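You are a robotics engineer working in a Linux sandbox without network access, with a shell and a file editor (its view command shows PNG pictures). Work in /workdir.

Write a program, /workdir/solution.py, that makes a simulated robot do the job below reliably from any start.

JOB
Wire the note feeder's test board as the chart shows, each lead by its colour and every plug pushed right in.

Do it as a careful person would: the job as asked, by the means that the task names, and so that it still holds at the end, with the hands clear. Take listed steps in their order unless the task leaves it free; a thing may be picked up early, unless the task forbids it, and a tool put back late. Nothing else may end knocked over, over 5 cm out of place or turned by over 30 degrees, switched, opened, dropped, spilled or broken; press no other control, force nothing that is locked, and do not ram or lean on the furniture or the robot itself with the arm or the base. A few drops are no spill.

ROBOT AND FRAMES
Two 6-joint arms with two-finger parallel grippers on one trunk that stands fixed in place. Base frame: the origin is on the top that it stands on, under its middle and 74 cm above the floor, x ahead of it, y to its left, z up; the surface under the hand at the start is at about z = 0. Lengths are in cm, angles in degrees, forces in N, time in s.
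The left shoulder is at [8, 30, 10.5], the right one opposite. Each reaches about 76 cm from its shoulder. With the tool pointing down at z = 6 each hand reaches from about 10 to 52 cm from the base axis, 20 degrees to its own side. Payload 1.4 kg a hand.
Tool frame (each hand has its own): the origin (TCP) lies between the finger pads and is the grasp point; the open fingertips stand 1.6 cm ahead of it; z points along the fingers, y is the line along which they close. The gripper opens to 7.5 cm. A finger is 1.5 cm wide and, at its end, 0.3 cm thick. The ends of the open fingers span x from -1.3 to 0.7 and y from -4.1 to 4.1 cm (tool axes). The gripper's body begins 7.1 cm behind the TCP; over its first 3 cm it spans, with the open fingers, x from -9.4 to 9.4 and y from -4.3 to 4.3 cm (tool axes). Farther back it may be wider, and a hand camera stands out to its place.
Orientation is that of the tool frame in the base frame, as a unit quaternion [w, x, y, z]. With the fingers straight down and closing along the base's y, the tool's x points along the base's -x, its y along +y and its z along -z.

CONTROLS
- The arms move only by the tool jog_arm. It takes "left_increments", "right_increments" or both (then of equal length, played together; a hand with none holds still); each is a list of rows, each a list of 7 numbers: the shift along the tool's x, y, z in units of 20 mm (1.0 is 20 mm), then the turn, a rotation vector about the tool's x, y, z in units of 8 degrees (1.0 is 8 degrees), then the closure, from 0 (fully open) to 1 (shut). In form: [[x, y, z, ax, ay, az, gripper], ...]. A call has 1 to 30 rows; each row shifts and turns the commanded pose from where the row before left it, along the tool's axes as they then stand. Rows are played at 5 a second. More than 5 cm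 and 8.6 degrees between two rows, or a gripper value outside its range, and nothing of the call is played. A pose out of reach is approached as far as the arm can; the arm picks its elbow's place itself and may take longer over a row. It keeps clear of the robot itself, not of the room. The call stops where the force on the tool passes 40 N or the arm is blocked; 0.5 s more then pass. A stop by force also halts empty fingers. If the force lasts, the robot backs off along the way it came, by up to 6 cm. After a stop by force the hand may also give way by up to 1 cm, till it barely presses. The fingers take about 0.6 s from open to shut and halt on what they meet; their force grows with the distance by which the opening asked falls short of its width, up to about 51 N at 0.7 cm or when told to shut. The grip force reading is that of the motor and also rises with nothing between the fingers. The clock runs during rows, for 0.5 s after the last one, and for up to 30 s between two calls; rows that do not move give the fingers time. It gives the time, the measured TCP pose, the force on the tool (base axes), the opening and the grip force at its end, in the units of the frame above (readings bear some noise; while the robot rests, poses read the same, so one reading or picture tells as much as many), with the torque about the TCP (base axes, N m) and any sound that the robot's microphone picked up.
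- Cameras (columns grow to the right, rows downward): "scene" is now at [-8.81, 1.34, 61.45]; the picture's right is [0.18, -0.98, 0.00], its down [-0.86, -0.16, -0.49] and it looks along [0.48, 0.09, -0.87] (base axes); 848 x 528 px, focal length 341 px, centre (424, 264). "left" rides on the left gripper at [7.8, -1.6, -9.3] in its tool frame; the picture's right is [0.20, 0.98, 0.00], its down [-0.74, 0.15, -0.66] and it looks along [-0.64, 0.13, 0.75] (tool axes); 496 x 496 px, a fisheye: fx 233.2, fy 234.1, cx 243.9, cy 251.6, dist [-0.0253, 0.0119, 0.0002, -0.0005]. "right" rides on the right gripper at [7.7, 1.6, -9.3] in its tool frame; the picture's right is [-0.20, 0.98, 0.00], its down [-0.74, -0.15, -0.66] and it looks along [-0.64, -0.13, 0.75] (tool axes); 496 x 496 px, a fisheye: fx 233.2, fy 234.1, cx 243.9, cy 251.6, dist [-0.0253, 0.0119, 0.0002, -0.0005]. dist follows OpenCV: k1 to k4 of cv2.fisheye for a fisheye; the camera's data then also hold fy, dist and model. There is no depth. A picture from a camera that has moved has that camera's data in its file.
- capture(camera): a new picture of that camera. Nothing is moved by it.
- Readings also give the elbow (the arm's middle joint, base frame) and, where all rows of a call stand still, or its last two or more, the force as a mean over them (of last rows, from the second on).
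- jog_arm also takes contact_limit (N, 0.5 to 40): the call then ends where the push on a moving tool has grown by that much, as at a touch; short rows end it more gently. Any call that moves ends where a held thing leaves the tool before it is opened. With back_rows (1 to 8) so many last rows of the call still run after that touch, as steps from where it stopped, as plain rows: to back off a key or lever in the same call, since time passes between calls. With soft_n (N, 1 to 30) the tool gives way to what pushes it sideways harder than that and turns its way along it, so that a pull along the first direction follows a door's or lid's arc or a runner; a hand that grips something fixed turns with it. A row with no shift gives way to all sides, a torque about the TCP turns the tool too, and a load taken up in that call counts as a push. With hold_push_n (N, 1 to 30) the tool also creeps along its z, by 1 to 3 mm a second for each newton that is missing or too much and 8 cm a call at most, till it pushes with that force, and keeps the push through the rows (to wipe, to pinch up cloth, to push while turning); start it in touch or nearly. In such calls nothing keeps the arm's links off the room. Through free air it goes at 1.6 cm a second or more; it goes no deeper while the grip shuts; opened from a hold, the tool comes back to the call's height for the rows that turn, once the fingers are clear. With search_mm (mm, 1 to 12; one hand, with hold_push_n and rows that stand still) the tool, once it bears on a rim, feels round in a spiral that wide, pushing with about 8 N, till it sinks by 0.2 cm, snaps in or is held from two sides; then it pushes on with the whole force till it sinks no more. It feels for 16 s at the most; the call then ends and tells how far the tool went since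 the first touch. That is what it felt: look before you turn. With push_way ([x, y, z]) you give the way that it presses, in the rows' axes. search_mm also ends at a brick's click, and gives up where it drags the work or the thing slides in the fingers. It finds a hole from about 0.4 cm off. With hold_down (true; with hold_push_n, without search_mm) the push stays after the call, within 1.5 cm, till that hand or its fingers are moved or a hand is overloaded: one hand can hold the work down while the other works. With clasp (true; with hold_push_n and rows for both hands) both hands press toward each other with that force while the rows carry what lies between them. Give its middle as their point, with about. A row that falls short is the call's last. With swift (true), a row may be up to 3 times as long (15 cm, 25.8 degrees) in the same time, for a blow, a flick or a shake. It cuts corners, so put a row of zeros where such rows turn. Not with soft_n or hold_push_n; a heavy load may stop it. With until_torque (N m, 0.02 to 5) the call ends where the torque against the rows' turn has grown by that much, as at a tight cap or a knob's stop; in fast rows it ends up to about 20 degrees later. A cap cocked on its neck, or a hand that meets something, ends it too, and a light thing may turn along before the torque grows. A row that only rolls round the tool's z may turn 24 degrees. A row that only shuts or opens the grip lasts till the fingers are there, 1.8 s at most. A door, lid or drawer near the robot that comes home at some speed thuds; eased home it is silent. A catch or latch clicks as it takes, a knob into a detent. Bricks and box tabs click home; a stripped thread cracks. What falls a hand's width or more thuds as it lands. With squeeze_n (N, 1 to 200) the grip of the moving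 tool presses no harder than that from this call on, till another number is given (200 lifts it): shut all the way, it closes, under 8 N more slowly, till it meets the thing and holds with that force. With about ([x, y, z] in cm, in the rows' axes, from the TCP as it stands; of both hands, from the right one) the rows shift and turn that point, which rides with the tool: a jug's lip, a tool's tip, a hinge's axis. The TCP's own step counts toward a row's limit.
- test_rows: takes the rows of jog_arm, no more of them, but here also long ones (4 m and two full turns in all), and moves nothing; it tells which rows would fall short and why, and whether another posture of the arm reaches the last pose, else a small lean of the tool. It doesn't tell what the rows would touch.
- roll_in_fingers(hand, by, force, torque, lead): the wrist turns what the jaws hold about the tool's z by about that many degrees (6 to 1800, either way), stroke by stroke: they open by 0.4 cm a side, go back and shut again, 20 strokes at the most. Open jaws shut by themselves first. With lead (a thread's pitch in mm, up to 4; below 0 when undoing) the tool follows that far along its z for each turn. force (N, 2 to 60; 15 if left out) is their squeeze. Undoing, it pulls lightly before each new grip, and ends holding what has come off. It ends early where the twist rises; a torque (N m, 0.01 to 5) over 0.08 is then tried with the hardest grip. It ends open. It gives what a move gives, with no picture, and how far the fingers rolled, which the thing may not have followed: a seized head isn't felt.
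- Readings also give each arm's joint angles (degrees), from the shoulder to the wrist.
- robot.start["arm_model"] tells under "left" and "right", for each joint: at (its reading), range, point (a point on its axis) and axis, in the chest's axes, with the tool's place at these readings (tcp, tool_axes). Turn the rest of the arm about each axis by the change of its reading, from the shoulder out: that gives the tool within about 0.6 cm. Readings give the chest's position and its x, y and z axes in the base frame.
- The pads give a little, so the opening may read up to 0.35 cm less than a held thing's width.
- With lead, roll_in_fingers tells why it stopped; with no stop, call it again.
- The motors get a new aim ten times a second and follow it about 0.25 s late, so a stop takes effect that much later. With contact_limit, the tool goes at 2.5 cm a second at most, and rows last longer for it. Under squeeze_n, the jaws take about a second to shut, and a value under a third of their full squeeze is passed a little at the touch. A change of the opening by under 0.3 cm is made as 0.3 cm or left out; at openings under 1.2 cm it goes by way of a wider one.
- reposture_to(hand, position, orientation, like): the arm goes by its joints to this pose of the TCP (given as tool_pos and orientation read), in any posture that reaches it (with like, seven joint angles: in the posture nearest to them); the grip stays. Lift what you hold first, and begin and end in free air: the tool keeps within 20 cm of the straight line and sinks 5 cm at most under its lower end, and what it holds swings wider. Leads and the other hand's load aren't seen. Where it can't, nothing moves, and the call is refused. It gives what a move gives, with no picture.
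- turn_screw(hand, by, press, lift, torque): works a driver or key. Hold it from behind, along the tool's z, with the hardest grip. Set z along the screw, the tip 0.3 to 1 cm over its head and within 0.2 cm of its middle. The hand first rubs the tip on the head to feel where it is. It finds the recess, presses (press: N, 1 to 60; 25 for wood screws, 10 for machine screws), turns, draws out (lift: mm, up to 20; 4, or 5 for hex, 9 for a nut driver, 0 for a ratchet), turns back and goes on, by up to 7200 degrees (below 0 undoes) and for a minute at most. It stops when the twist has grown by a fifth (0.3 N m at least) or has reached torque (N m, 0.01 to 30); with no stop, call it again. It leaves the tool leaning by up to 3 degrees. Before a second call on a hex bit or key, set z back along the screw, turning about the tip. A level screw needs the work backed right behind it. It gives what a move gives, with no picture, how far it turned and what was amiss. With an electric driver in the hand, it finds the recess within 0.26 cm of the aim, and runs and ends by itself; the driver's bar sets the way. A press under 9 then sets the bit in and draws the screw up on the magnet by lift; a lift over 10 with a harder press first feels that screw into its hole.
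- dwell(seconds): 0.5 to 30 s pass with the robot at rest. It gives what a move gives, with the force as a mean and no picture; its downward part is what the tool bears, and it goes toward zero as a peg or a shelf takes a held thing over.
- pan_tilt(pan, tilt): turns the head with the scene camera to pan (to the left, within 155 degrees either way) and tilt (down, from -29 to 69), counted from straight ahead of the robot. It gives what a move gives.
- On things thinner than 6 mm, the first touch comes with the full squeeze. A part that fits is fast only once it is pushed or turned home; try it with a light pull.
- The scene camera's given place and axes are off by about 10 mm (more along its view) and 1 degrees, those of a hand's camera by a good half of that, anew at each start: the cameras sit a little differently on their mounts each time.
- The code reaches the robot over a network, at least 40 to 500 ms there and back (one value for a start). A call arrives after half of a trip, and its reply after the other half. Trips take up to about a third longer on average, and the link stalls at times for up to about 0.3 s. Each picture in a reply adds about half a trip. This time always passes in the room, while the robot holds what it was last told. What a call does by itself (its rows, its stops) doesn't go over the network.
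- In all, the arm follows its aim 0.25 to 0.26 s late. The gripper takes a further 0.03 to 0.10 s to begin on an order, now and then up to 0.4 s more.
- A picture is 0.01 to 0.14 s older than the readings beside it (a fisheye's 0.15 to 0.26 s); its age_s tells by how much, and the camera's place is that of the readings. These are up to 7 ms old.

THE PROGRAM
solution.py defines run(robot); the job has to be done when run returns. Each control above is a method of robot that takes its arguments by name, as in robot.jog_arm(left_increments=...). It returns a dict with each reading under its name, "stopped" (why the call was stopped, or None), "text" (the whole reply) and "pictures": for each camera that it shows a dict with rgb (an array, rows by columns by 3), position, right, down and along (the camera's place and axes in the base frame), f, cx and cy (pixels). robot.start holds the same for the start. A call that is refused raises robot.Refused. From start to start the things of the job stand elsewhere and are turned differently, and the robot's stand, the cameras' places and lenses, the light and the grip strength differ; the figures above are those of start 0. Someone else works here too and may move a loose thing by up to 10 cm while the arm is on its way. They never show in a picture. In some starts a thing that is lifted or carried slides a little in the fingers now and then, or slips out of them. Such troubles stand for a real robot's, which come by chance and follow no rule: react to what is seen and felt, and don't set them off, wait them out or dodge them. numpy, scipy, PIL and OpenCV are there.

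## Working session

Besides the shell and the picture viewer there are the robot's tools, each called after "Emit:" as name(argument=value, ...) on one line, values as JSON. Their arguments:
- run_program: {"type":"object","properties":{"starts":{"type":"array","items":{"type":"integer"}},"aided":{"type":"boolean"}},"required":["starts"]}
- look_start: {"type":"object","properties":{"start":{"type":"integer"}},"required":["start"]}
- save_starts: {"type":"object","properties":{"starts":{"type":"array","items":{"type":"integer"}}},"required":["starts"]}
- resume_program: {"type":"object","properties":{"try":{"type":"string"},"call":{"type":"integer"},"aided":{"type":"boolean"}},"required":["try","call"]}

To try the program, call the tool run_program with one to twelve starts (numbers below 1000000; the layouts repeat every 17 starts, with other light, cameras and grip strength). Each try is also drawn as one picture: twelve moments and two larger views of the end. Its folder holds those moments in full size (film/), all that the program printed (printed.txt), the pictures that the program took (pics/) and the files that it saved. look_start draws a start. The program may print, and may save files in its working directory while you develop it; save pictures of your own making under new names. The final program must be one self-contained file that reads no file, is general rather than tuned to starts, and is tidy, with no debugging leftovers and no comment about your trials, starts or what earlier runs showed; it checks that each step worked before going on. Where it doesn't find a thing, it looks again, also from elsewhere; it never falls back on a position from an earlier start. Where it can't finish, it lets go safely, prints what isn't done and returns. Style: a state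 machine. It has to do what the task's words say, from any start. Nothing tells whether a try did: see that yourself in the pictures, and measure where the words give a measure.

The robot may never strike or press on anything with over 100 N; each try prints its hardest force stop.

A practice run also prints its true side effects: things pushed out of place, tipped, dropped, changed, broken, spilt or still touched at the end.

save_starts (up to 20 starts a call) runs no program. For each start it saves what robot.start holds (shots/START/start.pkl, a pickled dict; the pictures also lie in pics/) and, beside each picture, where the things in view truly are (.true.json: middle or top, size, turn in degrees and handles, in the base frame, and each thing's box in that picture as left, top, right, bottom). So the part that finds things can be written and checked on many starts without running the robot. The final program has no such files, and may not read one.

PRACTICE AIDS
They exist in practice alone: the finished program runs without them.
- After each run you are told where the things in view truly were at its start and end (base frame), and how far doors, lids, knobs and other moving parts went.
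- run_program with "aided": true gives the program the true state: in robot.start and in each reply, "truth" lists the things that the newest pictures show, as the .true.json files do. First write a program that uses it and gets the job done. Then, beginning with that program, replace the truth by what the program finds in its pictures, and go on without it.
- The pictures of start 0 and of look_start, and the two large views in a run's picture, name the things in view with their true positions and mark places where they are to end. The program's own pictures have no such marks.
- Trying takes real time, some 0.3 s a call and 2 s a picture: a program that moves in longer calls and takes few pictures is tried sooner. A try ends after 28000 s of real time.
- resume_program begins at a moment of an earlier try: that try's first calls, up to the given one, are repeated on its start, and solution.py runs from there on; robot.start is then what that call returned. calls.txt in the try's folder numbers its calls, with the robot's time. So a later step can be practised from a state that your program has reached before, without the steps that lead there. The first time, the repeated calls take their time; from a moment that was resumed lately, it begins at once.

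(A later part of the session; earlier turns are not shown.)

```bash
cd /workdir && cat src/c_view.py src/d_board.py
```

```text
# ----------------------------------------------------------------------------------- cameras

TABLE_COLOUR = np.array([4.65, 0.0, 0.18])        # in the terms of View.logs, under plain light


class View:
    """A picture with its camera; a hand camera's pose comes from the arm's calibration."""

    def __init__(self, picture, arm=None):
        self.rgb = picture["rgb"]
        self.focal = np.array([picture["f"], picture.get("fy", picture["f"])])
        self.centre = np.array([picture["cx"], picture["cy"]])
        self.dist = picture["dist"] if picture.get("model") == "fisheye" else None
        self.p = np.array(picture["position"], float)
        self.R = Rotation.from_matrix(np.column_stack([picture[k] for k in ("right", "down", "along")])).as_matrix()
        self.arm, self.cache = arm, {}
        self.tag = picture.get('tag')  #D
        if arm:
            tool = self.R @ arm.mount[1].T
            reading = arm.chain.inverse(self.p - tool @ arm.mount[0], tool, arm.reading)
            arm.track(arm.reading if reading is None else reading)
            self.q, self.width = arm.q, arm.width
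            self.update()

    def update(self):
        self.p, self.R = self.arm.camera_pose(self.q)

    def bend(self, angle):
        return 1 + sum(k * angle ** (2 * i + 2) for i, k in enumerate(self.dist))

    def project(self, points):
        local = (points - self.p) @ self.R
        if self.dist is None:
            return local[..., :2] / np.maximum(local[..., 2:], 1e-3) * self.focal + self.centre
        radius = np.maximum(np.linalg.norm(local[..., :2], axis=-1, keepdims=True), 1e-9)
        angle = np.minimum(np.arctan2(radius, local[..., 2:]), 1.5)
        return local[..., :2] / radius * angle * self.bend(angle) * self.focal + self.centre

    def ray(self, pixels):
        flat = (np.asarray(pixels, float) - self.centre) / self.focal
        if self.dist is None:
            return unit(np.concatenate([flat, np.ones_like(flat[..., :1])], -1)) @ self.R.T
        radius = np.maximum(np.linalg.norm(flat, axis=-1, keepdims=True), 1e-9)
        angle = radius
        for _ in range(5):
            angle = radius / self.bend(angle)
        return np.concatenate([flat / radius * np.sin(angle), np.cos(angle)], -1) @ self.R.T

    def hit(self, pixels, z):
        """Where the rays through these pixels meet the level z."""
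        ray = self.ray(pixels)
        return self.p + ray * (z - self.p[2]) / ray[..., 2:]

    def sample(self, image, points):
        where = self.project(points).astype(np.float32)
        return cv2.remap(image, where[..., 0], where[..., 1], cv2.INTER_LINEAR)

    def level(self, image, centre, reach, step):
        """The image as seen from above on the level of centre; rows run along y, columns along x."""
        return self.sample(image, level_grid(centre, reach, step))

    def cached(self, key, make):
        if key not in self.cache:
            self.cache[key] = make()
        return self.cache[key]

    def logs(self):
        """Log brightness of green, and the log ratios red to green and green to blue."""
        def make():
            red, green, blue = cv2.split(np.log(cv2.GaussianBlur(self.rgb.astype(np.float32), (0, 0), 0.6) + 8))
            return np.array([green, red - green, green - blue]) - np.float32(self.arm.cast if self.arm else 0).reshape(-1, 1, 1)
        return self.cached("logs", make)

    def colour_cast(self):
        """How far the table, the least red of the large things in view, is from its plain colour."""
        logs = self.logs()[:, self.clear() > 0]
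        logs = logs[:, (logs[0] > 4) & (logs[2] > -0.05)]
        return np.median(logs[:, logs[1] < np.percentile(logs[1], 3) + 0.07], 1) - TABLE_COLOUR

    def hue(self, colour):
        """For each pixel, from 0 to 1, how much it has this lead colour."""
        def make():
            level, rg, gb = self.logs()
            if colour == "red":
                return ramp(rg - 0.5 * gb, 0.15, 0.75)
            if colour == "yellow":
                return ramp(gb - np.abs(rg), 0.38, 1.1)
            if colour == "blue":
                return ramp(-rg - gb, -0.1, 0.6)
            not_green = cv2.GaussianBlur(rg - 0.42 * gb, (0, 0), 0.7)
            return ramp(not_green, -0.04, 0.03) * ramp(level, 4.65, 4.2) * ramp(np.hypot(rg - 0.12, gb - 0.17), 0.36, 0.22)
        return self.cached(colour, make)

    def edges(self):
        """At twice the size, the colour gradient's products xx, xy and yy, as shares of the strongest nearby."""
        def make():
            large = cv2.GaussianBlur(cv2.resize(self.rgb.astype(np.float32), None, fx=2, fy=2, interpolation=cv2.INTER_CUBIC), (0, 0), 1.0)
            dy, dx = np.gradient(large, axis=(0, 1))
            products = np.dstack([(a * b).sum(2) for a, b in ((dx, dx), (dx, dy), (dy, dy))])
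            return products / (cv2.dilate(products[..., 0] + products[..., 2], np.ones((5, 5))) + 8)[..., None]
        return self.cached("edges", make)

    def crosses(self, points, solid, margin, until):
        """Whether the lines of sight to these points enter the convex solid before that share of their length."""
        faces = ConvexHull(solid).equations
        rate = (points - self.p) @ faces[:, :3].T
        share = (margin - faces[:, :3] @ self.p - faces[:, 3]) / np.where(rate == 0, 1e-9, rate)
        return np.where(rate < 0, share, 0.0).max(1) < np.where(rate < 0, until, share).min(1).clip(None, until)

    def own_solids(self):
        p, R = self.arm.pose(self.q)
        return [p + solid @ R.T for solid in gripper_solids(self.width)]

    def sees(self, points, screens=()):
        """Whether these points lie in the picture, hidden neither by the camera's own hand nor by the screens."""
        free = np.linalg.norm(self.project(points) - self.centre, axis=1) < 0.49 * self.rgb.shape[1]
        for solids, margin in ((self.own_solids(), 0.0), (screens, 0.1)):
            for solid in solids:
                free &= ~self.crosses(points, solid, margin, 0.98)
        return free

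    def hidden(self, solids, border=0):
        """Mask of the pixels that these convex solids cover, widened by so many pixels."""
        mask = np.zeros(self.rgb.shape[:2], np.uint8)
        for corners in solids:
            edges = np.array([np.linspace(a, b, 5) for a, b in itertools.combinations(corners, 2)])
            cv2.fillConvexPoly(mask, cv2.convexHull(self.project(edges.reshape(-1, 3)).round().astype(np.int32)), 1)
        return cv2.dilate(mask, np.ones((2 * border + 1, 2 * border + 1), np.uint8))

    def clear(self):
        """1 where the picture shows the room, 0 on the camera's own gripper and outside its lens."""
        def make():
            if self.arm is None:
                return np.ones(self.rgb.shape[:2], np.float32)
            own = self.hidden(self.own_solids(), 1)
            rows, columns = np.indices(own.shape)
            lens = np.hypot(columns - self.centre[0], rows - self.centre[1]) < 0.495 * own.shape[1]
            return (lens & (own == 0)).astype(np.float32)
        return self.cached("clear", make)


def level_grid(centre, reach, step):
    ticks = np.arange(-round(reach / step), round(reach / step) + 1) * step
    x, y = np.meshgrid(ticks, ticks)
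    return centre + np.stack([x, y, 0 * x], -1)


def peak(scores):
    """Row and column of the highest score, to a fraction of a cell; None at the border."""
    j, i = np.unravel_index(scores.argmax(), scores.shape)
    if not (0 < j < scores.shape[0] - 1 and 0 < i < scores.shape[1] - 1):
        return None
    lines = scores[j - 1:j + 2, i], scores[j, i - 1:i + 2]
    return np.array([j, i]) + [(a - c) / min(2 * (a + c - 2 * b), -1e-9) for a, b, c in lines]


# --------------------------------------------------------------------------- board and chart

BOARD_HALF = np.array([18.0, 10.5])
BOARD_TOP = 2.7
BLOCK_HALF = np.array([5.15, 1.3])
BLOCK_TOP = 4.7
BLOCKS = [(u, v) for v in (3, -3) for u in (-9, 9)]
SOCKETS = {"BATTERY +": (-11, 3), "BATTERY -": (-7, 3), "MOTOR -": (7, 3), "MOTOR +": (11, 3),
           "SWITCH IN": (-11, -3), "SWITCH OUT": (-7, -3), "BUTTON IN": (7, -3), "BUTTON OUT": (11, -3)}
RING_RADIUS = 0.62
COLOURS = ("red", "yellow", "black", "blue")


class Board:
    """The board's pose: u runs to its right, v to its far side."""

    def __init__(self, x, y, yaw):
        self.centre, self.yaw = np.array([x, y, 0.0]), yaw
        self.axes = np.column_stack([heading(yaw), heading(yaw + 90), UP])

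    def point(self, u, v, z=0.0):
        return self.centre + self.axes @ (u, v, z)

    def local(self, points):
        return (points - self.centre) @ self.axes

    def socket(self, name):
        return self.point(*SOCKETS[name], BLOCK_TOP)

    def fitted(self, view, rings):
        """This pose set right by the socket rings that the view shows at these pixels."""
        def misses(change):
            board = Board(*(np.r_[self.centre[:2], self.yaw] + change))
            return np.concatenate([change / 8] + [board.socket(name) - view.hit(rings[name], BLOCK_TOP) for name in rings])

        return Board(*(np.r_[self.centre[:2], self.yaw] + least_squares(misses, np.zeros(3)).x))

    def beyond(self, points):
        """How far points lie outside the board's outline; below 0 over the board."""
        return (np.abs(self.local(points)[..., :2]) - BOARD_HALF).max(-1)

    def beyond_blocks(self, points):
        local = self.local(points)[..., None, :2]
        return (np.abs(local - BLOCKS) - BLOCK_HALF).max(-1).min(-1)


def locate_board(view, centre, reach, yaws):
    """Match the orange top and the four white blocks; gives the best pose and a score up to 1."""
    step, half = 0.3, 23.1
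    _, rg, gb = view.logs()
    warmth = np.clip(rg + gb, 0.05, 0.9)
    seen = view.level(warmth, centre, reach + 15, 1.0)[view.level(view.clear(), centre, reach + 15, 1.0) > 0.9]
    if seen.size < 100:
        return None, 0.0
    divide = seen.mean()
    for _ in range(5):
        divide = (seen[seen >= divide].mean() + seen[seen <= divide].mean()) / 2
    orange = np.clip((warmth - divide) / (0.3 * divide), -1, 1) * view.clear()
    maps = [view.level(orange, at_height(centre, z), reach + half, step) for z in (BOARD_TOP, BLOCK_TOP)]
    grid, best = level_grid(np.zeros(3), half, step), (-1.0, None)
    for yaw in yaws:
        board = Board(0, 0, yaw)
        edge, block = board.beyond(grid), board.beyond_blocks(grid)
        score = 0
        for image, (plus, minus) in zip(maps, (((edge < 0) & (edge > -2), (edge > 0) & (edge < 2)),
                                               ((block > 0.3) & (block < 1.8), block < 0))):
            pattern = (plus / plus.sum() - minus / minus.sum()).astype(np.float32)
            score = score + cv2.matchTemplate(image, pattern, cv2.TM_CCORR) / 4
        j, i = np.unravel_index(score.argmax(), score.shape)
        if score[j, i] > best[0]:
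            x, y, _ = level_grid(centre, reach, step)[j, i]
            best = float(score[j, i]), Board(x, y, yaw)
    return best[1], best[0]


def find_ring(view, where, reach, least=0.75):
    """The pixel of the socket ring within reach of this place, if one matches at least so well."""
    step, half = 0.04, 0.88
    radius = np.linalg.norm(level_grid(np.zeros(3), half, step), axis=-1)
    pattern = ramp(radius, RING_RADIUS - 0.06, RING_RADIUS + 0.06).astype(np.float32)
    green = view.level(view.rgb[..., 1].astype(np.float32), where, reach + half, step)
    scores = cv2.matchTemplate(green, pattern, cv2.TM_CCOEFF_NORMED)
    cell = peak(scores)
    if cell is None or scores.max() < least:
        return None
    point = where + step * np.r_[cell[::-1] - scores.shape[0] // 2, 0]
    return view.project(point) if view.level(view.clear(), point, half, 0.2).min() > 0.5 else None


def find_rings(view, board, reach, names=SOCKETS):
    found = {name: find_ring(view, board.socket(name), reach) for name in names}
    return {name: pixel for name, pixel in found.items() if pixel is not None}


def fingertip_points(view):
    p, R = view.arm.pose(view.q)
    return p + np.array([FINGER_APEX + (0, side * (view.width / 2 + APEX_INSET), 0) for side in (-1, 1)]) @ R.T


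def find_fingertips(views):
    """Pixels of the two fingertips, which stay dark and in place while the room behind them changes."""
    bright = np.percentile([view.rgb[..., 1] for view in views], 80, axis=0).astype(np.float32)
    left, top = views[0].project(fingertip_points(views[0])).mean(0).round().astype(int) - (95, 40)
    window = cv2.resize(bright[top:top + 75, left:left + 190], None, fx=4, fy=4, interpolation=cv2.INTER_CUBIC)
    labels, _ = ndimage.label(window < (np.percentile(window[-40:], 10) + np.percentile(window, 60)) / 2)
    found, sizes = np.unique(labels[-1][labels[-1] > 0], return_counts=True)
    if len(found) < 2:
        return None
    tips = []
    for label in found[np.argsort(sizes)[-2:]]:
        rows, columns = np.nonzero(labels == label)
        tips.append((columns[rows <= rows.min() + 5].mean(), rows.min()))
    return (np.array(sorted(tips)) - 1.5) / 4 + (left, top)


def calibrate(arm, sightings, fingertips, board, move_board):
    """Fit the arm's errors (and the board's pose) to the rings seen; gives the board and the misses in pixels."""
    count, first = len(arm.errors), sightings[0][0]

    def unpack(x):
        arm.errors = x[:count] * arm.SPREAD
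        return Board(*(np.r_[board.centre[:2], board.yaw] + x[count:])) if move_board else board

    def misses(x):
        placed, out = unpack(x), []
        for view, rings in sightings:
            view.update()
            out.append(view.project(np.array([placed.socket(name) for name in rings])) - list(rings.values()))
        return np.vstack(out)

    def residuals(x):
        miss = misses(x) / 0.7
        tips = (first.project(fingertip_points(first)) - fingertips) / 0.2
        return np.r_[(miss / (1 + (miss ** 2).sum(1, keepdims=True) / 6) ** 0.3).ravel(), tips.ravel(), x[:count]]

    x = least_squares(residuals, np.r_[arm.errors / arm.SPREAD, np.zeros(3 * move_board)], max_nfev=25).x
    return unpack(x), np.linalg.norm(misses(x), axis=1)


def fit_arm(arm, views, board, move_board):
    """Calibrate the arm from these views of the board; gives the board's pose."""
    fingertips = find_fingertips(views)
    rough = [locate_board(view, board.centre, 6, board.yaw + np.arange(-8, 9, 2))[0] for view in views]
    rings = [find_rings(view, pose, 1.5) if pose else {} for view, pose in zip(views, rough)]
    for least in (4, 2, 2):
        sightings = [(view, seen) for view, seen in zip(views, rings) if len(seen) >= least]
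        if fingertips is None or len(sightings) < len(views) / 2:
            raise Setback(f"the {arm.name} camera did not show enough of the sockets and its fingertips")
        board, misses = calibrate(arm, sightings, fingertips, board, move_board)
        for view in views:
            view.update()
        rings = [find_rings(view, board, 0.5) for view in views]
    note("  calibrated", arm.name, len(sightings), len(misses), np.sqrt(np.mean(misses ** 2)), arm.errors)  #D
    if len(sightings) < 0.75 * len(views) or np.median(misses) > 1.2:
        raise Setback(f"the {arm.name} camera's views of the sockets do not agree")
    return board


def read_chart(view):
    """The sockets of each lead's colour and the pose of the chart's foot, or None."""
    level, rg, gb = view.logs()
    discs = np.float32([[(0.502 + u / 36, 0.5 - v / 12.8) for u, v in SOCKETS.values()]])
    for warmth in np.arange(0.3, 0.75, 0.05):
        for outline in cv2.findContours(np.uint8(rg + gb > warmth), cv2.RETR_LIST, cv2.CHAIN_APPROX_SIMPLE)[0]:
            hull = cv2.convexHull(outline)
            panel = np.float32(cv2.approxPolyDP(hull, 0.02 * cv2.arcLength(hull, True), True)[:, 0])
            if len(panel) != 4 or cv2.contourArea(outline) < max(4000, 0.9 * cv2.contourArea(panel)):
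                continue
            panel = panel if cv2.contourArea(panel, True) > 0 else panel[::-1]
            panel = np.roll(panel, -panel.sum(1).argmin(), 0)
            to_picture = cv2.getPerspectiveTransform(np.float32([(0, 0), (1, 0), (1, 1), (0, 1)]), panel)
            wiring = {colour: [] for colour in COLOURS}
            for name, (x, y) in zip(SOCKETS, cv2.perspectiveTransform(discs, to_picture)[0].round().astype(int)):
                shares = {colour: view.hue(colour)[y, x] for colour in COLOURS if colour != "black"}
                shares["black"] = 0.5 * (level[y, x] < np.median(level[y - 8:y + 9, x - 8:x + 9]) - 0.5)
                if max(shares.values()) >= 0.5:
                    wiring[max(shares, key=shares.get)].append(name)
            if all(len(ends) == 2 for ends in wiring.values()):
                right, left = view.hit(panel[2:], 1.4)
                return wiring, Board(*(left + right)[:2] / 2, yaw_of(right - left))
    return None
```

```bash
cd /workdir && cat src/e_room.py src/f_plug.py
```

```text
# -------------------------------------------------------------------------- room and travel

# What stands on the board, as (u, v, half size along u, half size along v, top).
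FIXTURES = ([(0, 0, *BOARD_HALF, BOARD_TOP), (-8.3, 7.7, 3, 2.2, 5), (7.8, 7.7, 4, 2.2, 6.1),
             (-8.3, -7.5, 2, 1.8, 5), (8, -7.5, 2, 2, 5)]
            + [(u, v, *BLOCK_HALF, BLOCK_TOP) for u, v in BLOCKS])
FIXTURE_COLOURS = [("blue", "black"), ("yellow", "black"), ("red", "black"), ("black",)]
SEATED_TOP = 8.4
CORD_TOP = 12.0                                   # a cord rises straight from its plug up to here ...
ARCHES = np.array([15.0, 7.0, 19.0])              # ... and, with both plugs in, arches up to these u, v and z
LEASH = 21.0                                      # how far a cord may span between the bends at its two plugs


class Room:
    """What the hands have to keep clear of, and ways for them to travel."""

    def __init__(self, board, chart, arms):
        self.board, self.chart, self.arms = board, chart, arms
        self.posts = [(np.zeros(2), 6.0, 70.0)] + [(arm.base[:2], 7.0, 21.0) for arm in arms]
        self.seated = {}                          # socket name: colour of the plug in it
        self.leash = None                         # where the held plug's cord is anchored, if it is
        self.random = np.random.default_rng(0)

    def fixed_clearance(self, points):
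        """Distance from each point to the chart, the walls and the robot's posts."""
        u, v, z = np.moveaxis(self.chart.local(points), -1, 0)
        gaps = [np.maximum(np.maximum(abs(u) - 22, 0.9 * (0.45 * z - v) - 1.5), z - 28), 17 - v, points[..., 1] - WALL]
        gaps += [np.maximum(np.linalg.norm(points[..., :2] - axis, axis=-1) - radius, z - top)
                 for axis, radius, top in self.posts]
        return np.min(gaps, 0)

    def clearance(self, points, cords=False, but=None):
        """Distance from each point to the nearest obstacle, but for the plug in one socket; with cords, those too."""
        size = (2, 2, CORD_TOP) if cords else (0.6, 0.6, SEATED_TOP)
        plugs = [(*SOCKETS[name], *size) for name in self.seated if name != but]
        u, v, z = np.moveaxis(self.board.local(points), -1, 0)
        gaps = [np.maximum(np.maximum(abs(u - bu) - du, abs(v - bv) - dv), z - top)
                for bu, bv, du, dv, top in FIXTURES + plugs]
        return np.min([z, self.fixed_clearance(points), *gaps], 0)

    def anchor(self, colour):
        """Where the cord of this colour rises from a seated plug, if it does."""
        return next((at_height(self.board.socket(name), SEATED_TOP) for name, tint in self.seated.items() if tint == colour), None)

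    def lookalikes(self, colour):
        """The fixtures and seated plugs that have this colour too, as solids."""
        boxes = [fixture for fixture, tints in zip(FIXTURES[1:], FIXTURE_COLOURS) if colour in tints]
        boxes += [(*SOCKETS[name], 0.7, 0.7, SEATED_TOP) for name, tint in self.seated.items() if tint == colour]
        return [self.board.centre + box((u - du, u + du), (v - dv, v + dv), (BOARD_TOP, top)) @ self.board.axes.T
                for u, v, du, dv, top in boxes]

    def resting_place(self, eye, sight):
        """Where a plug seen along this line lies on the table, the board or a block; None if it is in their sides."""
        line = eye + np.outer((eye[2] - np.array([BLOCK_TOP, BOARD_TOP, 0]) - PLUG_RADIUS) / -sight[2], sight)
        level = 0 if self.board.beyond_blocks(line[0]) < 0 else 1 if self.board.beyond(line[1]) < 0 else 2
        return line[level] if self.clearance(np.linspace(eye, line[level], 40)).min() > 0.1 else None

    def may_lie_at(self, point, colour):
        """Whether a loose plug of this colour can be at this point."""
        anchor = self.anchor(colour)
        return (min(math.dist(point[:2], axis) for axis, _, _ in self.posts) > 11
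                and (anchor is None or 2.5 < math.dist(point[:2], anchor[:2]) < CORD_LENGTH + 2))

    def rest_on_ground(self, plug):
        """Take in that a plug whose front is seen about as low as it can lie does lie there."""
        place, radius = (PLUG_TIP, 0.15) if plug.axis[2] < -0.3 else (PLUG_FACE, PLUG_RADIUS)
        lowest = radius + (BOARD_TOP if self.board.beyond(plug.at(place)) < 0 else 0.0)
        return plug.learn(place, UP, lowest * UP, 0.1) if plug.at(place)[2] < lowest + 0.4 else plug

    def follow_board(self, view):
        """Whether this view shows that the board has been moved; if so, its new pose is taken over."""
        board = self.board
        seen, score = locate_board(view, board.centre, 13, board.yaw + np.arange(-30, 31, 1.5))
        _, unmoved = locate_board(view, board.centre, 0.6, board.yaw + np.arange(-1, 2))
        note("    board", score, unmoved, seen and board.local(seen.centre))  #D
        if score > max(0.35, 1.2 * unmoved + 0.03):
            self.board = seen.fitted(view, find_rings(view, seen, 0.9, set(SOCKETS) - set(self.seated)))
        return self.board is not board

    def cord_slack(self, arm, q, grasp):
        """By how much the cord of a plug in this grasp is neither taut nor wound round the fingers at these joint vectors.

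        From a plug that is held from behind, the cord leaves between the fingers on the side away from the camera.
        """
        if self.leash is None or grasp is None:
            return np.full(q.shape[:-1], math.inf)
        p, R = arm.pose(q)
        anchor = np.einsum("...i,...ij->...j", self.leash - p, R) - grasp.rear
        span = np.linalg.norm(anchor + 2 * R[..., 2, :] + 3 * grasp.axis, axis=-1)
        unwound = 0.45 * np.abs(anchor[..., 1]) - anchor @ np.cross((0, 1, 0), grasp.axis) - 0.5
        return np.minimum(LEASH - span, unwound if grasp.axis[2] > 0.7 else math.inf)

    def gap(self, arm, q, other_hand=None):
        """Distance of the hand from all else at these joint vectors; other_hand is a search tree of that one's outline."""
        points = arm.outline(q)
        gaps = self.clearance(points, cords=True)
        return (gaps if other_hand is None else np.minimum(gaps, other_hand.query(points, distance_upper_bound=9)[0])).min(-1)

    def headroom(self, arm, q):
        """Distance of the hand at these joint vectors from the space in which the cords arch."""
        if len(self.seated) < 2:
            return np.full(q.shape[:-1], math.inf)
        return (np.abs(self.board.local(arm.outline(q))) - ARCHES).max(-1).min(-1)

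    def route(self, arm, goal, gap, headroom):
        """Joint vectors by way of which the arm gets to goal with a slack cord and so much room, or None.

        Near an end that has less room, less is asked; the arches count only if both ends are out of them.
        """
        other_hand = cKDTree(next(other for other in self.arms if other is not arm).outline())

        def leeway(q):
            return np.stack([self.gap(arm, q, other_hand), self.cord_slack(arm, q, arm.load), self.headroom(arm, q)], -1)

        ends = [(end, leeway(end)) for end in (arm.q, goal)]
        least = gap, 0.0, headroom if all(there[2] > -1.5 for _, there in ends) else -math.inf

        def free(q):
            wanted = np.min([np.abs(q - end).max(1, keepdims=True) / 0.1 + there for end, there in ends], 0)
            return (leeway(q) > np.minimum(wanted, least) - 0.3).all(1)

        def passable(a, b):
            return free(np.linspace(a, b, 3 + int(np.abs(b - a).max() / 0.05))).all()

        if passable(arm.q, goal):
            return []
        trees = [[[arm.q]], [[goal]]]             # the ways known from either end
        for spread in np.linspace(0.08, 0.45, 12):
            stops = arm.q + self.random.uniform(0, 1, (400, 1)) * (goal - arm.q) + self.random.normal(0, spread, (400, 6))
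            for stop in stops[(arm.chain.margin(stops) > 3) & free(stops)][:60]:
                ways = [min(tree, key=lambda way: math.dist(way[-1], stop) + 0.15 * len(way)) for tree in trees]
                joined = [passable(way[-1], stop) for way in ways]
                if all(joined):
                    path = [*ways[0], stop, *ways[1][::-1]]
                    for i in range(len(path) - 2, 0, -1):
                        if passable(path[i - 1], path[i + 1]):
                            del path[i]
                    return path[1:-1]
                for tree, way in itertools.compress(zip(trees, ways), joined):
                    tree.append([*way, stop])
        return None

    def travel(self, arm, goal, **options):
        for gap, headroom in ((2.5, 1.0), (1.8, -2.0), (1.2, -math.inf)):
            via = self.route(arm, goal, gap, headroom)
            if via is not None:
                return arm.go(goal, via, **options)
        raise Setback(f"no free way for the {arm.name} arm")

    def viewpoints(self, arm, target, near, far, steepest=1.0):
        """Joint vectors that give the hand camera a free view of target, and the lines of sight."""
        low, high = np.radians([(-40, -40, 20, -40, 35, -112), (40, 75, 150, 84, 145, 112)])
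        q = self.random.uniform(low, high, (50000, 6))
        q[:, 0] += math.radians(yaw_of(target - arm.base)) * arm.chain.axes[0, 2]
        p, R = arm.camera_pose(q)
        sight, distance = unit(target - p), np.linalg.norm(target - p, axis=1)
        local = np.einsum("ni,nij->nj", sight, R)
        good = (near < distance) & (distance < far) & (local[:, 1] < -0.25) & (local[:, 2] > cosd(42))
        good &= (-steepest < sight[:, 2]) & (sight[:, 2] < -0.55)
        q, sight = q[good][:400], sight[good][:400]
        good = (self.gap(arm, q) > 2.5) & (self.headroom(arm, q) > 0.5) & (arm.chain.margin(q) > 3)
        return q[good], sight[good]


# ------------------------------------------------------------------------------------- plugs

# Along a plug's axis, counted from the middle of its body toward the pin.
PLUG_TIP, PLUG_FACE, PLUG_SHOULDER, PLUG_REAR = 2.65, 1.25, -1.25, -2.35
PLUG_RADIUS = 0.6
CORD_LENGTH = 28.5

# Points of the outline: place on the axis, radius, angle from the side toward the pin's end, whether the body's colour ends there.
OUTLINE = np.array([(place, radius, angle if side else 180 - angle, coloured) for side in (0, 1) for place, radius, angle, coloured in
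                    [(place, PLUG_RADIUS, 0, 1) for place in np.linspace(-1.05, 1.05, 7)]
                    + [(-1.55, 0.41, 0, 1), (-1.85, 0.36, 0, 1), (-2.15, 0.31, 0, 1), (-2.6, 0.18, 0, 1)]
                    + [(PLUG_FACE, PLUG_RADIUS - 0.02, angle, 1) for angle in (30, 42, 54, 66)]
                    + [(PLUG_SHOULDER, PLUG_RADIUS - 0.02, -28, 1)]
                    + [(1.75, 0.2, 0, 0), (1.95, 0.2, 0, 0), (2.15, 0.2, 0, 0), (2.35, 0.17, 0, 0), (2.55, 0.13, 0, 0),
                       (PLUG_TIP, 0.1, 75, 0)]])


class Plug:
    """What is known of a plug's pose: middle of the body, way of the pin, and their covariance."""

    def __init__(self, centre, axis, shift=0.0, swing=0.0):
        self.centre, self.axis, self.doubt = np.array(centre, float), unit(axis), np.zeros((6, 6))
        self.quality = 0.0                        # how plainly its last picture showed it
        self.loosen(shift, swing)

    def at(self, place):
        return self.centre + place * self.axis

    @property
    def tip(self):
        return self.at(PLUG_TIP)

    @property
    def rear(self):
        return self.at(PLUG_REAR)

    def loosen(self, shift, swing, way=None):
        """Allow for a further shift (along way, if given) and a further swing in degrees."""
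        self.doubt[:3, :3] += shift ** 2 * (np.eye(3) if way is None else np.outer(way, way))
        self.doubt[3:, 3:] += math.radians(swing) ** 2 * (np.eye(3) - np.outer(self.axis, self.axis))
        return self

    def out_of(self, p, R):
        """This pose, given in the frame p, R, as seen from outside it."""
        plug, both = Plug(p + R @ self.centre, R @ self.axis), np.kron(np.eye(2), R)
        plug.doubt = both @ self.doubt @ both.T
        return plug

    def into(self, p, R):
        return self.out_of(-R.T @ p, R.T)

    def copy(self):
        return self.out_of(np.zeros(3), np.eye(3))

    def learn(self, place, way, point, error):
        """Take in that this place of the axis lies level with point, measured along way."""
        row = np.r_[way, place * way]
        gain = self.doubt @ row / (row @ self.doubt @ row + error ** 2)
        change = gain * (way @ (point - self.at(place)))
        self.centre, self.axis = self.centre + change[:3], unit(self.axis + change[3:])
        self.doubt = self.doubt - np.outer(gain, row @ self.doubt)
        return self

    def between_pads(self):
        """Take in that the body lies midway between the pads of the tool in whose frame it is given."""
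        for place in (-1, 1):
            self.learn(place, np.array([0.0, 1, 0]), np.zeros(3), 0.05)
        return self

    def square_to(self, way):
        """Take in that the axis is square to this way, within a degree or so."""
        return self.learn(100.0, way, self.centre, 2.0)


def holding(grasp, centre, axis, closing, back=0.0):
    """The tool pose so far back from holding a plug as grasp at this centre and axis, with the pads closing that way."""
    R = frame(axis, closing) @ frame(grasp.axis, np.array([0.0, 1, 0])).T
    return centre - R @ grasp.centre - back * R[:, 2], R


def outline(view, poses):
    """For each pose (centre and axis) the points of its outline in this view, and the outward way at each."""
    centres, axes = poses[:, None, :3], unit(poses[:, None, 3:])
    sight = unit(centres - view.p)
    across = unit(np.cross(axes, sight))
    along, rim, end_on = np.cross(sight, across), np.cross(axes, across), (axes * sight).sum(-1, keepdims=True)
    place, radius, angle, _ = OUTLINE.T[..., None]
    cos, sin = np.cos(np.radians(angle)), np.sin(np.radians(angle))
    points = centres + place * axes + radius * (cos * across + sin * np.sign(end_on) * rim)
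    return points, unit(cos * (np.abs(end_on) + 0.15) * across + sin * along)


def exposed(view, pose, screens):
    """Which points of the outline neither the plug's own body nor a hand nor these solids hide."""
    points = outline(view, pose[None])[0][0]
    plug = Plug(pose[:3], pose[3:])
    sides = [unit(np.cross(plug.axis, plug.centre - view.p))]
    sides.append(np.cross(plug.axis, sides[0]))
    body = np.array([plug.at(place) + PLUG_RADIUS * (cosd(angle) * sides[0] + sind(angle) * sides[1])
                     for place in (PLUG_FACE, PLUG_SHOULDER) for angle in range(0, 360, 30)])
    thin = OUTLINE[:, 1] < 0.5
    inner = points + 0.2 * (plug.at(OUTLINE[:, :1]) - points)
    return view.sees(inner, screens) & ~(thin & view.crosses(points, body, 0.05, 1.1))


def outline_fit(view, colour, poses):
    """For each pose and each point of its outline: the colour inside and outside, and the edge's strength."""
    points, ways = outline(view, poses)
    pixels = view.project(points)
    outward = unit(view.project(points + 0.05 * ways) - pixels)

    def read(image, *offsets):
        where = np.float32([pixels + offset * outward for offset in offsets])
        return np.mean([cv2.remap(image, w[..., 0], w[..., 1], cv2.INTER_LINEAR) for w in where], 0)

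    hue, coloured = view.hue(colour), OUTLINE[:, 3]
    where = np.float32(2 * pixels + 0.5)
    xx, xy, yy = np.moveaxis(cv2.remap(view.edges(), where[..., 0], where[..., 1], cv2.INTER_LINEAR), -1, 0)
    x, y = outward[..., 0], outward[..., 1]
    return coloured * read(hue, -1.2, -3.0), coloured * read(hue, 1.6, 3.2), xx * x * x + 2 * xy * x * y + yy * y * y


def outline_scores(view, colour, poses, seen):
    inside, outside, edge = outline_fit(view, colour, poses)
    return (inside - outside + 0.8 * edge) @ seen / len(OUTLINE)


def observe(view, colour, belief, screens=()):
    """The belief improved by this picture, or None if the plug is not seen there."""
    random = np.random.default_rng(0)
    start = np.r_[belief.centre, belief.axis]
    prior = belief.copy().loosen(0.08, 3).doubt + 1e-6 * np.eye(6)
    mean, spread, penalty = start, 1.5 * prior, np.linalg.inv(prior) / 120
    for count in [1500] + [300] * 9:
        seen = exposed(view, mean, screens)
        poses = random.multivariate_normal(mean, spread, count, method="eigh")
        scores = outline_scores(view, colour, poses, seen) - ((poses - start) @ penalty * (poses - start)).sum(1)
        best = poses[np.argsort(scores)[-30:]]
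        mean, spread = best[-15:].mean(0), 0.75 * np.cov(best.T) + 0.25 * spread * (count < 1000)
    (inside,), (outside,), (edge,) = outline_fit(view, colour, mean[None])
    fit, belief, body = Plug(mean[:3], mean[3:]), belief.copy(), seen * OUTLINE[:, 3]
    filled, framed, sharp = (share @ body / max(body.sum(), 8) for share in (inside, inside - outside, edge))
    note("    observe", view.tag, colour, np.array([filled, framed, sharp]), int(seen.sum()), fit.centre - belief.centre, np.degrees(np.cross(belief.axis, fit.axis)))  #D
    keep_fit(view, belief, fit, screens, colour, seen)  #D
    if filled * sharp < 0.1:
        return None
    for place, way, weight in zip(OUTLINE[:, 0], outline(view, mean[None])[1][0], seen * edge * (inside - outside + 0.5)):
        if weight > 0.1:
            belief.learn(place, way, fit.at(place), 0.08 / math.sqrt(weight))
    belief.quality = framed * sharp * min(1.0, seen.sum() / 30)
    return belief


def likeness(view, colour, poses):
    """How much each pose looks like a loose plug: its outline, a filled body, a cord behind and a bright pin ahead."""
    def along(image, first, last):
        return view.sample(image, poses[:, None, :3] + np.linspace(first, last, 6)[:, None] * poses[:, None, 3:]).mean(1)

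    hue, level = view.hue(colour), view.logs()[0]
    gleam = ramp(along(level, 1.7, 2.5) - along(level, -1.1, 1.1), 0.0, 0.6)
    end_on = np.abs((unit(poses[:, :3] - view.p) * poses[:, 3:]).sum(1))
    return (outline_scores(view, colour, poses, np.ones(len(OUTLINE))) + 0.5 * along(hue, -1.1, 1.1) + 0.15 * gleam
            + 0.2 * along(hue, -2.4, -3.6) - 0.35 * along(hue, 2.7, 4.0) - ramp(end_on, 0.65, 1.0))


def spot_plugs(view, colour, room):
    """The loose plugs of this colour that lie in view, the plainest first."""
    screens = room.lookalikes(colour)
    hue = view.hue(colour) * view.clear() * (1 - view.hidden(screens))
    thick = cv2.GaussianBlur(hue, (0, 0), 2.5) - 0.7 * cv2.GaussianBlur(hue, (0, 0), 10)
    rows, columns = np.nonzero((thick > 0.3) & (thick == ndimage.maximum_filter(thick, 13)))
    guesses = []
    for i in np.argsort(-thick[rows, columns])[:40]:
        sight = view.ray((columns[i], rows[i]))
        centre = room.resting_place(view.p, sight) if sight[2] < -0.6 else None
        if centre is not None and room.may_lie_at(centre, colour):
            slopes = [(0, 0), (-30, 0.9)] if room.board.beyond(centre) < 6 else [(0, 0)]
            poses = np.array([[*(centre + rise * sight / sight[2] + shift * axis), *axis]
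                              for pitch, rise in slopes for yaw in range(0, 360, 10)
                              for axis in [heading(yaw, pitch)] for shift in np.arange(-0.8, 0.9, 0.2)])
            scores = likeness(view, colour, poses) + 0.15 * poses[:, 5]
            guesses.append((scores.max(), poses[scores.argmax()]))
    found = []
    for _, pose in sorted(guesses, key=lambda guess: -guess[0])[:6]:
        if all(math.dist(pose[:3], other.centre) > 1.0 for other in found):
            guess = Plug(pose[:3], pose[3:], 0.3, 14).loosen(0.5, 0, unit(pose[:3] - view.p))
            guess.learn(PLUG_FACE, UP, guess.at(PLUG_FACE), 0.1).learn(PLUG_REAR, UP, guess.rear, 0.5)
            plug = observe(view, colour, guess, screens)
            if plug and all(math.dist(plug.centre, other.centre) > 1.0 for other in found):
                plug.quality = likeness(view, colour, np.r_[plug.centre, plug.axis][None])[0]
                keep_cand(view, colour, plug, screens)  #D
                found.append(plug)
    return sorted((plug for plug in found if plug.quality > 1.2), key=lambda plug: -plug.quality)
```

```bash
cd /workdir && sed -n 1,340p src/g_job.py
```

```text
# ----------------------------------------------------------------------------------- the job

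def top_grasp(way, lean, pitch=0.0):
    """A plug with this pitch across the tips of a leaning hand, its pin toward the camera (way 1) or not (way -1)."""
    axis = np.array([way * cosd(lean - pitch), 0, sind(lean - pitch)])
    return Plug(np.array([-0.1, 0, 0.95 + 0.5 * abs(sind(lean))]) + 0.8 * axis, axis)


def from_above(plug, way, roll, grasp, back):
    """The tool pose so far back from this grasp of a lying plug, rolled about the plug by so many degrees."""
    closing = turn(plug.axis * math.radians(roll)) @ unit(np.cross(plug.axis, way * UP))
    return holding(grasp, plug.centre, plug.axis, closing, back)


def pin_is_free(grasp):
    """Whether a hand that holds a plug like this leaves the other hand room to take the pin."""
    return grasp.axis[2] > sind(-5 if grasp.axis[0] < 0 else -17)


REAR_GRASP = Plug((0.19, 0, 1.2), (cosd(62), 0, sind(62)))
PIN_GRASP = Plug((0.42, 0, 3.28), (-sind(10), 0, -cosd(10)))
PICK_OPENING = 2.1
BODY_WIDTHS = (0.85, 1.3)                         # readings of a hand that has shut on a plug's body ...
PIN_WIDTHS = (0.1, 0.6)                           # ... and on its pin
PIN_LENGTH = PLUG_TIP - PLUG_FACE
HOME_GAPS = (0.22, 0.55)                          # a plug seen higher over its block is not home: from near, from far
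CLEAR_HEIGHT = 23.0                               # an empty hand that has risen so far is out of the cords
FIRM_PUSH = 30                                    # N
MOST_SETBACKS, MOST_STEPS = 30, 400

# Places to search for plugs, in the board's frame.
SEARCH_PLACES = [(30, 3), (-30, 8), (42, 8), (0, 0), (28, -10), (-26, -6), (13, 0), (-13, 0), (28, 17),
                 (-40, 14), (46, -6), (0, 14), (0, -14), (-42, -2), (-26, 20), (56, 6), (42, 22)]

# Where to aim the pin in turn, from the hole's middle: away from the camera, and sideways.
PECKS = [(0, 0), (0, 0), (-0.1, 0), (0.1, 0), (-0.2, 0), (0, 0.1), (0, -0.1), (0.2, 0)]


class Job:
    """The state machine: each state is a method that returns the next one.

    survey, calibrate and plan come once.  Each plug then goes through find, pick, present, clamp,
    regrasp, approach, insert, seat and check; inspect ends the job.  A setback leads to recover.
    """

    def __init__(self, robot):
        self.robot = robot
        self.left, self.right = Arm(robot, "left"), Arm(robot, "right")
        self.room = None
        self.wiring = {}                          # colour: its two sockets
        self.lying = {}                           # colour: its loose plugs as last seen
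        self.todo = None                          # colours, one entry for each plug still to go in
        self.retakes = dict.fromkeys(SOCKETS, 0)  # how often the plug in each socket was taken hold of again
        self.home = set()                         # sockets whose plugs have been seen right in
        self.unchecked = list(SOCKETS)            # sockets that have yet to be looked at when all is in
        self.failures = 0                         # setbacks with the plug in work
        self.again = None                         # the state to try again with the plug still in the hand
        self.colour = self.socket = None          # the plug in work and where it is to go
        self.plug = None                          # its pose in the world while it is clamped or stands
        self.trailing = None                      # where the lead's other plug lies, if that is loose too
        self.station = None                       # centre, axis and upward side of the plug at the handover
        self.closing = None                       # the line along which the left hand closes at the socket
        self.sides_tried = []                     # the lines along which it has closed there before
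        self.hole = None                          # the socket's middle as the left camera sees it

    def run(self):
        state, setbacks = self.survey, 0
        for _ in range(MOST_STEPS):
            note("STATE", state.__name__, self.colour, self.socket, "call", self.robot.n, "t", self.robot.clock)  #D
            checkpoint(self, state)  #D
            try:
                state = state()
            except (Setback, self.robot.Refused) as trouble:
                print(f"{state.__name__}: {trouble}")
                note("SETBACK", state.__name__, trouble)  #D
                state, setbacks, self.failures = self.recover, setbacks + 1, self.failures + 1
            if state is None or setbacks > MOST_SETBACKS:
                break
        self.finish()

    # ---- things that many states do

    def other(self, arm):
        return self.right if arm is self.left else self.left

    def park(self, arm, withdraw=False):
        """Take the hand out of the way, unless it is there; with withdraw it first opens and draws back."""
        q = arm.chain.home + (0, -0.3, 0.15, 0, 0, 0)
        q[0] = math.radians(55 if arm is self.left else 0) * arm.chain.axes[0, 2]
        if self.room is None:
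            arm.go(q)
        elif np.abs(arm.q - q).max() > 0.1:
            if withdraw:
                arm.let_go()
            self.room.travel(arm, q, speed=20.0, rest=0)

    def keeper(self):
        """The hand that holds the plug, if one does."""
        return next((arm for arm in (self.left, self.right) if arm.holds), None)

    def chance(self):
        """A random cost that grows with the setbacks, so that a step is not tried the same way for ever."""
        return self.room.random.uniform(0, self.failures)

    def sight(self, arm, plug, screens=()):
        """What is known of the plug after another look with this hand's camera."""
        seen = observe(arm.look(), self.colour, plug, screens)
        if seen is None:
            raise Setback(f"the {arm.name} camera does not show the {self.colour} plug where it was")
        note("    belief", arm.name, seen.centre, seen.axis, "truth", true_plug(self, seen))  #D
        return seen

    def take_body(self, arm, plug):
        """Shut the hand on the body of this plug."""
        opening = arm.opening
        arm.grip(0.0)
        width = arm.width
        if not BODY_WIDTHS[0] < width < BODY_WIDTHS[1]:
            arm.grip(opening)
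            raise Setback(f"the {arm.name} hand shut to {width:.1f} cm, not on a plug's body")
        arm.load = plug.into(*arm.pose()).loosen(0.12, 4).loosen(0.5, 10, np.array([0.0, 1, 0]))
        arm.load.between_pads()

    def check_load(self, arm):
        """See that the plug is still in the fingers, and how it sits; gives the picture."""
        arm.wait()
        if not BODY_WIDTHS[0] < arm.width < BODY_WIDTHS[1]:
            raise Setback(f"the {self.colour} plug is no longer in the {arm.name} hand")
        view = arm.look()
        slips = (0.1, 3), (0.5, 15 if arm.load.axis[2] > 0.7 else 3)
        beliefs = [arm.load.copy().loosen(*slip).between_pads() for slip in slips]
        near, wide = (observe(view, self.colour, belief.out_of(*arm.pose())) for belief in beliefs)
        seen = wide if near is None or wide and wide.quality > max(1.5 * near.quality, 0.14) else near
        if seen is None:
            raise Setback(f"the {self.colour} plug is not seen in the {arm.name} hand")
        arm.load = seen.into(*arm.pose())
        note("    load", arm.load.centre, yaw_of(arm.load.axis[[0, 2]]), arm.load.axis[1], "width", arm.width, "quality", near and near.quality, wide and wide.quality)  #D
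        return view

    def crowding(self, place, reach):
        """How far the other loose leads come within reach of this place."""
        points = [plug.at(along) for colour in set(self.todo) - {self.colour}
                  for plug in self.lying.get(colour, []) for along in (1.5, 0, -1.5, -5, -9, -13)]
        return max([0.0] + [reach - math.dist(place, point) for point in points])

    # ---- getting to know the place

    def survey(self):
        """Read the chart and find the board with the head's camera."""
        for arm in (self.left, self.right):
            arm.opening = 4.0
            self.park(arm)
        for pan, tilt in ((25, 50), (15, 55), (35, 45), (0, 50), (25, 62), (-25, 50)):
            self.robot.pan_tilt(pan=pan, tilt=tilt)
            view = View(self.robot.capture(camera="scene")["pictures"]["scene"])
            chart = read_chart(view)
            board, score = locate_board(view, np.array([32.0, 15, 0]), 45, range(-180, 0, 3))
            if chart and score > 0.45:
                self.wiring, foot = chart
                self.room = Room(board, foot, (self.left, self.right))
                return self.calibrate
        raise Setback("the chart and the board are not both in view")

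    def calibrate(self):
        """Look at the sockets from many postures with each hand, and fit the arms' errors to them."""
        room = self.room
        for arm, u, count in ((self.left, 0, 14), (self.right, 6, 12)):
            self.park(self.other(arm))
            arm.errors = np.zeros_like(arm.errors)
            postures, _ = room.viewpoints(arm, room.board.point(u, 0, BLOCK_TOP), 17, 33)
            if len(postures) < count:
                raise Setback(f"the {arm.name} hand has no view of the board")
            chosen = [postures[0]]
            while len(chosen) < count:
                apart = np.linalg.norm((postures[:, None] - chosen) * (2, 1, 1, 1, 1.5, 0.7), axis=2).min(1)
                chosen.append(postures[apart.argmax()])
            views = []
            while chosen:
                room.travel(arm, chosen.pop(np.abs(chosen - arm.q).max(1).argmin()), rest=3)
                views.append(arm.look())
            seen_before = room.board.centre
            room.board = fit_arm(arm, views, room.board, arm is self.left)
            room.chart.centre += room.board.centre - seen_before
        return self.plan

    def look_over(self, place):
        """Look down on this place from a new viewpoint, with a hand that can; gives the loose plugs by colour."""
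        room = self.room
        for steepness, arm in itertools.product((0.9, 0.7), (self.left, self.right)):
            postures, sights = room.viewpoints(arm, place, 19, 29 if room.board.beyond(place) > 0 else 36)
            good = np.linalg.norm(arm.camera_pose(postures)[0] - arm.camera_pose(arm.q)[0], axis=1) > 6
            if (good & (sights[:, 2] < -steepness)).any():
                break
        else:
            return {}
        self.park(self.other(arm))
        over_edge = np.maximum(0, sights @ (place - room.board.centre) / 20 + 0.15)
        costs = np.abs(postures - arm.q).max(1) / 15 + sights[:, 2] + 0.3 * over_edge - good
        room.travel(arm, postures[costs.argmin()], rest=3)
        view, found = arm.look(), {}
        room.follow_board(view)
        for colour in set(self.todo or self.wiring):
            plugs = [plug.loosen(1.0, 0, unit(plug.centre - view.p)) for plug in spot_plugs(view, colour, room)]
            if plugs:
                found[colour] = plugs
        note("  look_over", arm.name, place, view.tag, {c: [(p.centre.round(1).tolist(), round(float(p.quality), 2)) for p in found[c]] for c in found})  #D
        return found

    def plan(self):
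        """See where the leads lie, and order the work: the inner sockets first, then the outer ones from the left."""
        for u, v in SEARCH_PLACES:
            if len(self.lying) < len(self.wiring):
                self.lying = self.look_over(self.room.board.point(u, v)) | self.lying
        first = {colour: min(SOCKETS[name] for name in names) for colour, names in self.wiring.items()}
        self.todo = sorted(2 * list(first), key=lambda colour: (abs(first[colour][0]), first[colour]))
        note("  plan", self.todo)  #D
        return self.find

    # ---- picking a plug up

    def find(self):
        """Look for the next plug, first where it was last; one that keeps failing is left till later."""
        if not self.todo:
            return self.inspect
        if self.failures > 5:
            self.todo, self.failures = sorted(self.todo, key=self.todo[0].__eq__), 0
        self.colour = self.todo[0]
        anchor = self.room.leash = self.room.anchor(self.colour)
        places = [self.room.board.point(u, v) for u, v in SEARCH_PLACES]
        if self.colour in self.lying:
            last = at_height(np.mean([plug.centre for plug in self.lying[self.colour]], 0), 0)
            places = [last] + sorted(places, key=lambda place: math.dist(place, last))
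        for place in places:
            if anchor is None or math.dist(place, anchor) < CORD_LENGTH + 8:
                if self.confirm(self.look_over(place).get(self.colour)):
                    return self.pick
        raise Setback(f"no loose {self.colour} plug is to be seen")

    def confirm(self, plugs):
        """Whether some of these plugs are seen alike from another viewpoint too, which a cord in the air is not."""
        for _ in range(3):
            if not plugs:
                break
            alike = [plug for plug in plugs for old in self.lying.get(self.colour, [])
                     if math.dist(plug.centre, old.centre) < 1.6 and plug.axis @ old.axis > 0.7]
            self.lying[self.colour] = alike[:2 if self.room.leash is None else 1] or plugs
            if alike:
                return True
            plugs = self.look_over(plugs[0].centre).get(self.colour)
        return False

    def grasps(self, arm, plug, ways=(1, -1), rolls=(0, -22, 22)):
        """The ways in which this hand can take the plug from above, as (cost, way, roll, grasp)."""
        pitch = math.degrees(math.asin(plug.axis[2]))
        for way, roll, lean in itertools.product(ways, rolls, (-30, -22, -12, 0, 8, 16, 24, 31)):
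            grasp = top_grasp(way, lean, pitch)
            postures = [arm.solve(*from_above(plug, way, roll, grasp, back), margin=2) for back in (-0.4, 4.5)]
            if all(q is not None for q in postures):
                points, tips = arm.outline(postures[0], PICK_OPENING), hand_points(PICK_OPENING)[:, 2] > 0
                points[tips, 2] = points[tips, 2].clip(plug.at(-0.8)[2] + 0.3)
                room = self.room.clearance(points).min()
                if room > -0.4:
                    detour = arm is self.right or not pin_is_free(grasp)
                    end_on = max(0.0, unit(grasp.centre - arm.mount[0]) @ grasp.axis - 0.8)
                    awkward = abs(lean - 6 - pitch / 4) / 12 + 0.4 * way + abs(roll) / 15 + 15 * end_on
                    yield awkward + 5 * max(0.0, 0.7 - room) + 10 * detour, way, roll, grasp

    def pick(self):
        """Take the plug across its body; the right hand only fetches what the left cannot reach."""
        plugs = self.lying[self.colour]
        options = [(cost + self.crowding(plug.at(-0.8), 2.5) + self.chance(), arm, plug, *how)
                   for arm in (self.left, self.right) for plug in plugs for cost, *how in self.grasps(arm, plug)]
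        if not options:
            raise Setback(f"neither hand can get at the {self.colour} plug")
        _, arm, plug, way, roll, grasp = min(options, key=lambda option: option[0])
        note("  pick", arm.name, plug.centre, plug.axis, way, roll, yaw_of(grasp.axis[[0, 2]]), "cost", _)  #D
        rest = [other.centre for other in plugs if other is not plug] + [plug.at(-8)]
        self.trailing = rest[0] if self.room.leash is None else None
        self.park(self.other(arm))
        arm.opening = PICK_OPENING
        self.room.travel(arm, arm.posture(*from_above(plug, way, roll, grasp, 4.5)), rest=3)
        for back in (1.8, 0.9):
            plug = self.room.rest_on_ground(self.sight(arm, plug.loosen(0.25, 4)))
            grasp = min(self.grasps(arm, plug, [way], [roll]), key=lambda option: option[0], default=[grasp])[-1]
            arm.settle(*from_above(plug, way, roll, grasp, back), within=0.2)
        arm.slide(*from_above(plug, way, roll, grasp, -0.3))
        note("    down", arm.pose()[0] - from_above(plug, way, roll, grasp, 0)[0], arm.force)  #D
        self.take_body(arm, plug)
        self.again = self.present if arm is self.left else self.fetch
        arm.withdraw(4.0)
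        self.check_load(arm)
        return self.again

    def fetch(self):
        """Lay the held plug on a free spot of the table, where the left hand can take it well."""
        arm, room = self.keeper(), self.room
        if arm is None:
            return self.find
        load = arm.load
        height = max(FINGER_APEX[2], load.tip[2], load.rear[2]) + 0.7
        spots = [room.board.point(u, v) for u in (-32, -26, 26, 32) for v in range(-10, 15, 4)]
        for spot in sorted(spots, key=lambda spot: self.crowding(spot, 8) + abs(math.dist(spot, self.left.base) - 36) / 3
                           + math.dist(spot, arm.pose()[0]) / 10 + self.chance()):
            turns = [frame(-UP, heading(yaw)) for yaw in range(0, 360, 30)]
            for R in sorted(turns, key=lambda R: (self.left.base - spot) @ R @ load.axis):
                low, high = (arm.solve(at_height(spot, z), R, margin=5) for z in (height, height + 7))
                if low is not None and high is not None and min(room.gap(arm, high) - 2.5, room.cord_slack(arm, high, load)) > -1:
                    room.travel(arm, high, speed=10.0)
                    arm.go(low, speed=6.0)
                    self.lying[self.colour] = [load.out_of(*arm.pose())]
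                    arm.let_go()
                    return self.find
        raise Setback("there is no free spot to lay the plug down")

    # ---- carrying

    def lifted(self, place, roll=70.0):
        """A posture with the left hand at this place, its camera turned so far from the base toward the right."""
        return self.left.aloft(place, frame(-UP, heading(yaw_of(self.left.base - place) + roll)))

    def bring_trailing_end(self, side):
        """Lift the whole lead and lay its loose end down on this side of the board, unless it lies there."""
        board, arm = self.room.board, self.left
        if self.trailing is None or side * board.local(self.trailing)[0] > BOARD_HALF[0]:
            return
        spot = min((board.point(side * 28, v) for v in range(-12, 9, 2)),
                   key=lambda spot: self.crowding(spot, 12) + 0.3 * abs(math.dist(spot, arm.base) - 35))
        note("  swing", self.trailing, spot, board.local(spot))  #D
        inward = unit(board.centre - spot)
        self.room.travel(arm, self.lifted(at_height(self.trailing, 25)))
        arm.go(self.lifted(at_height(spot, 47)), [self.lifted(at_height(self.trailing, 47))], rest=8)
        arm.go(self.lifted(at_height(spot + 9 * inward, 21)), [self.lifted(at_height(spot + inward, 33))], speed=8.0)
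        self.trailing = spot

    # ---- taking the plug again from behind

    def handover_poses(self, centre, axis, up):
        """Tool poses at the handover: left showing the pin, left from behind, right on the pin."""
        side = np.cross(up, axis)
        return (holding(self.left.load, centre, axis, -np.sign(self.left.load.axis[0]) * side),
```

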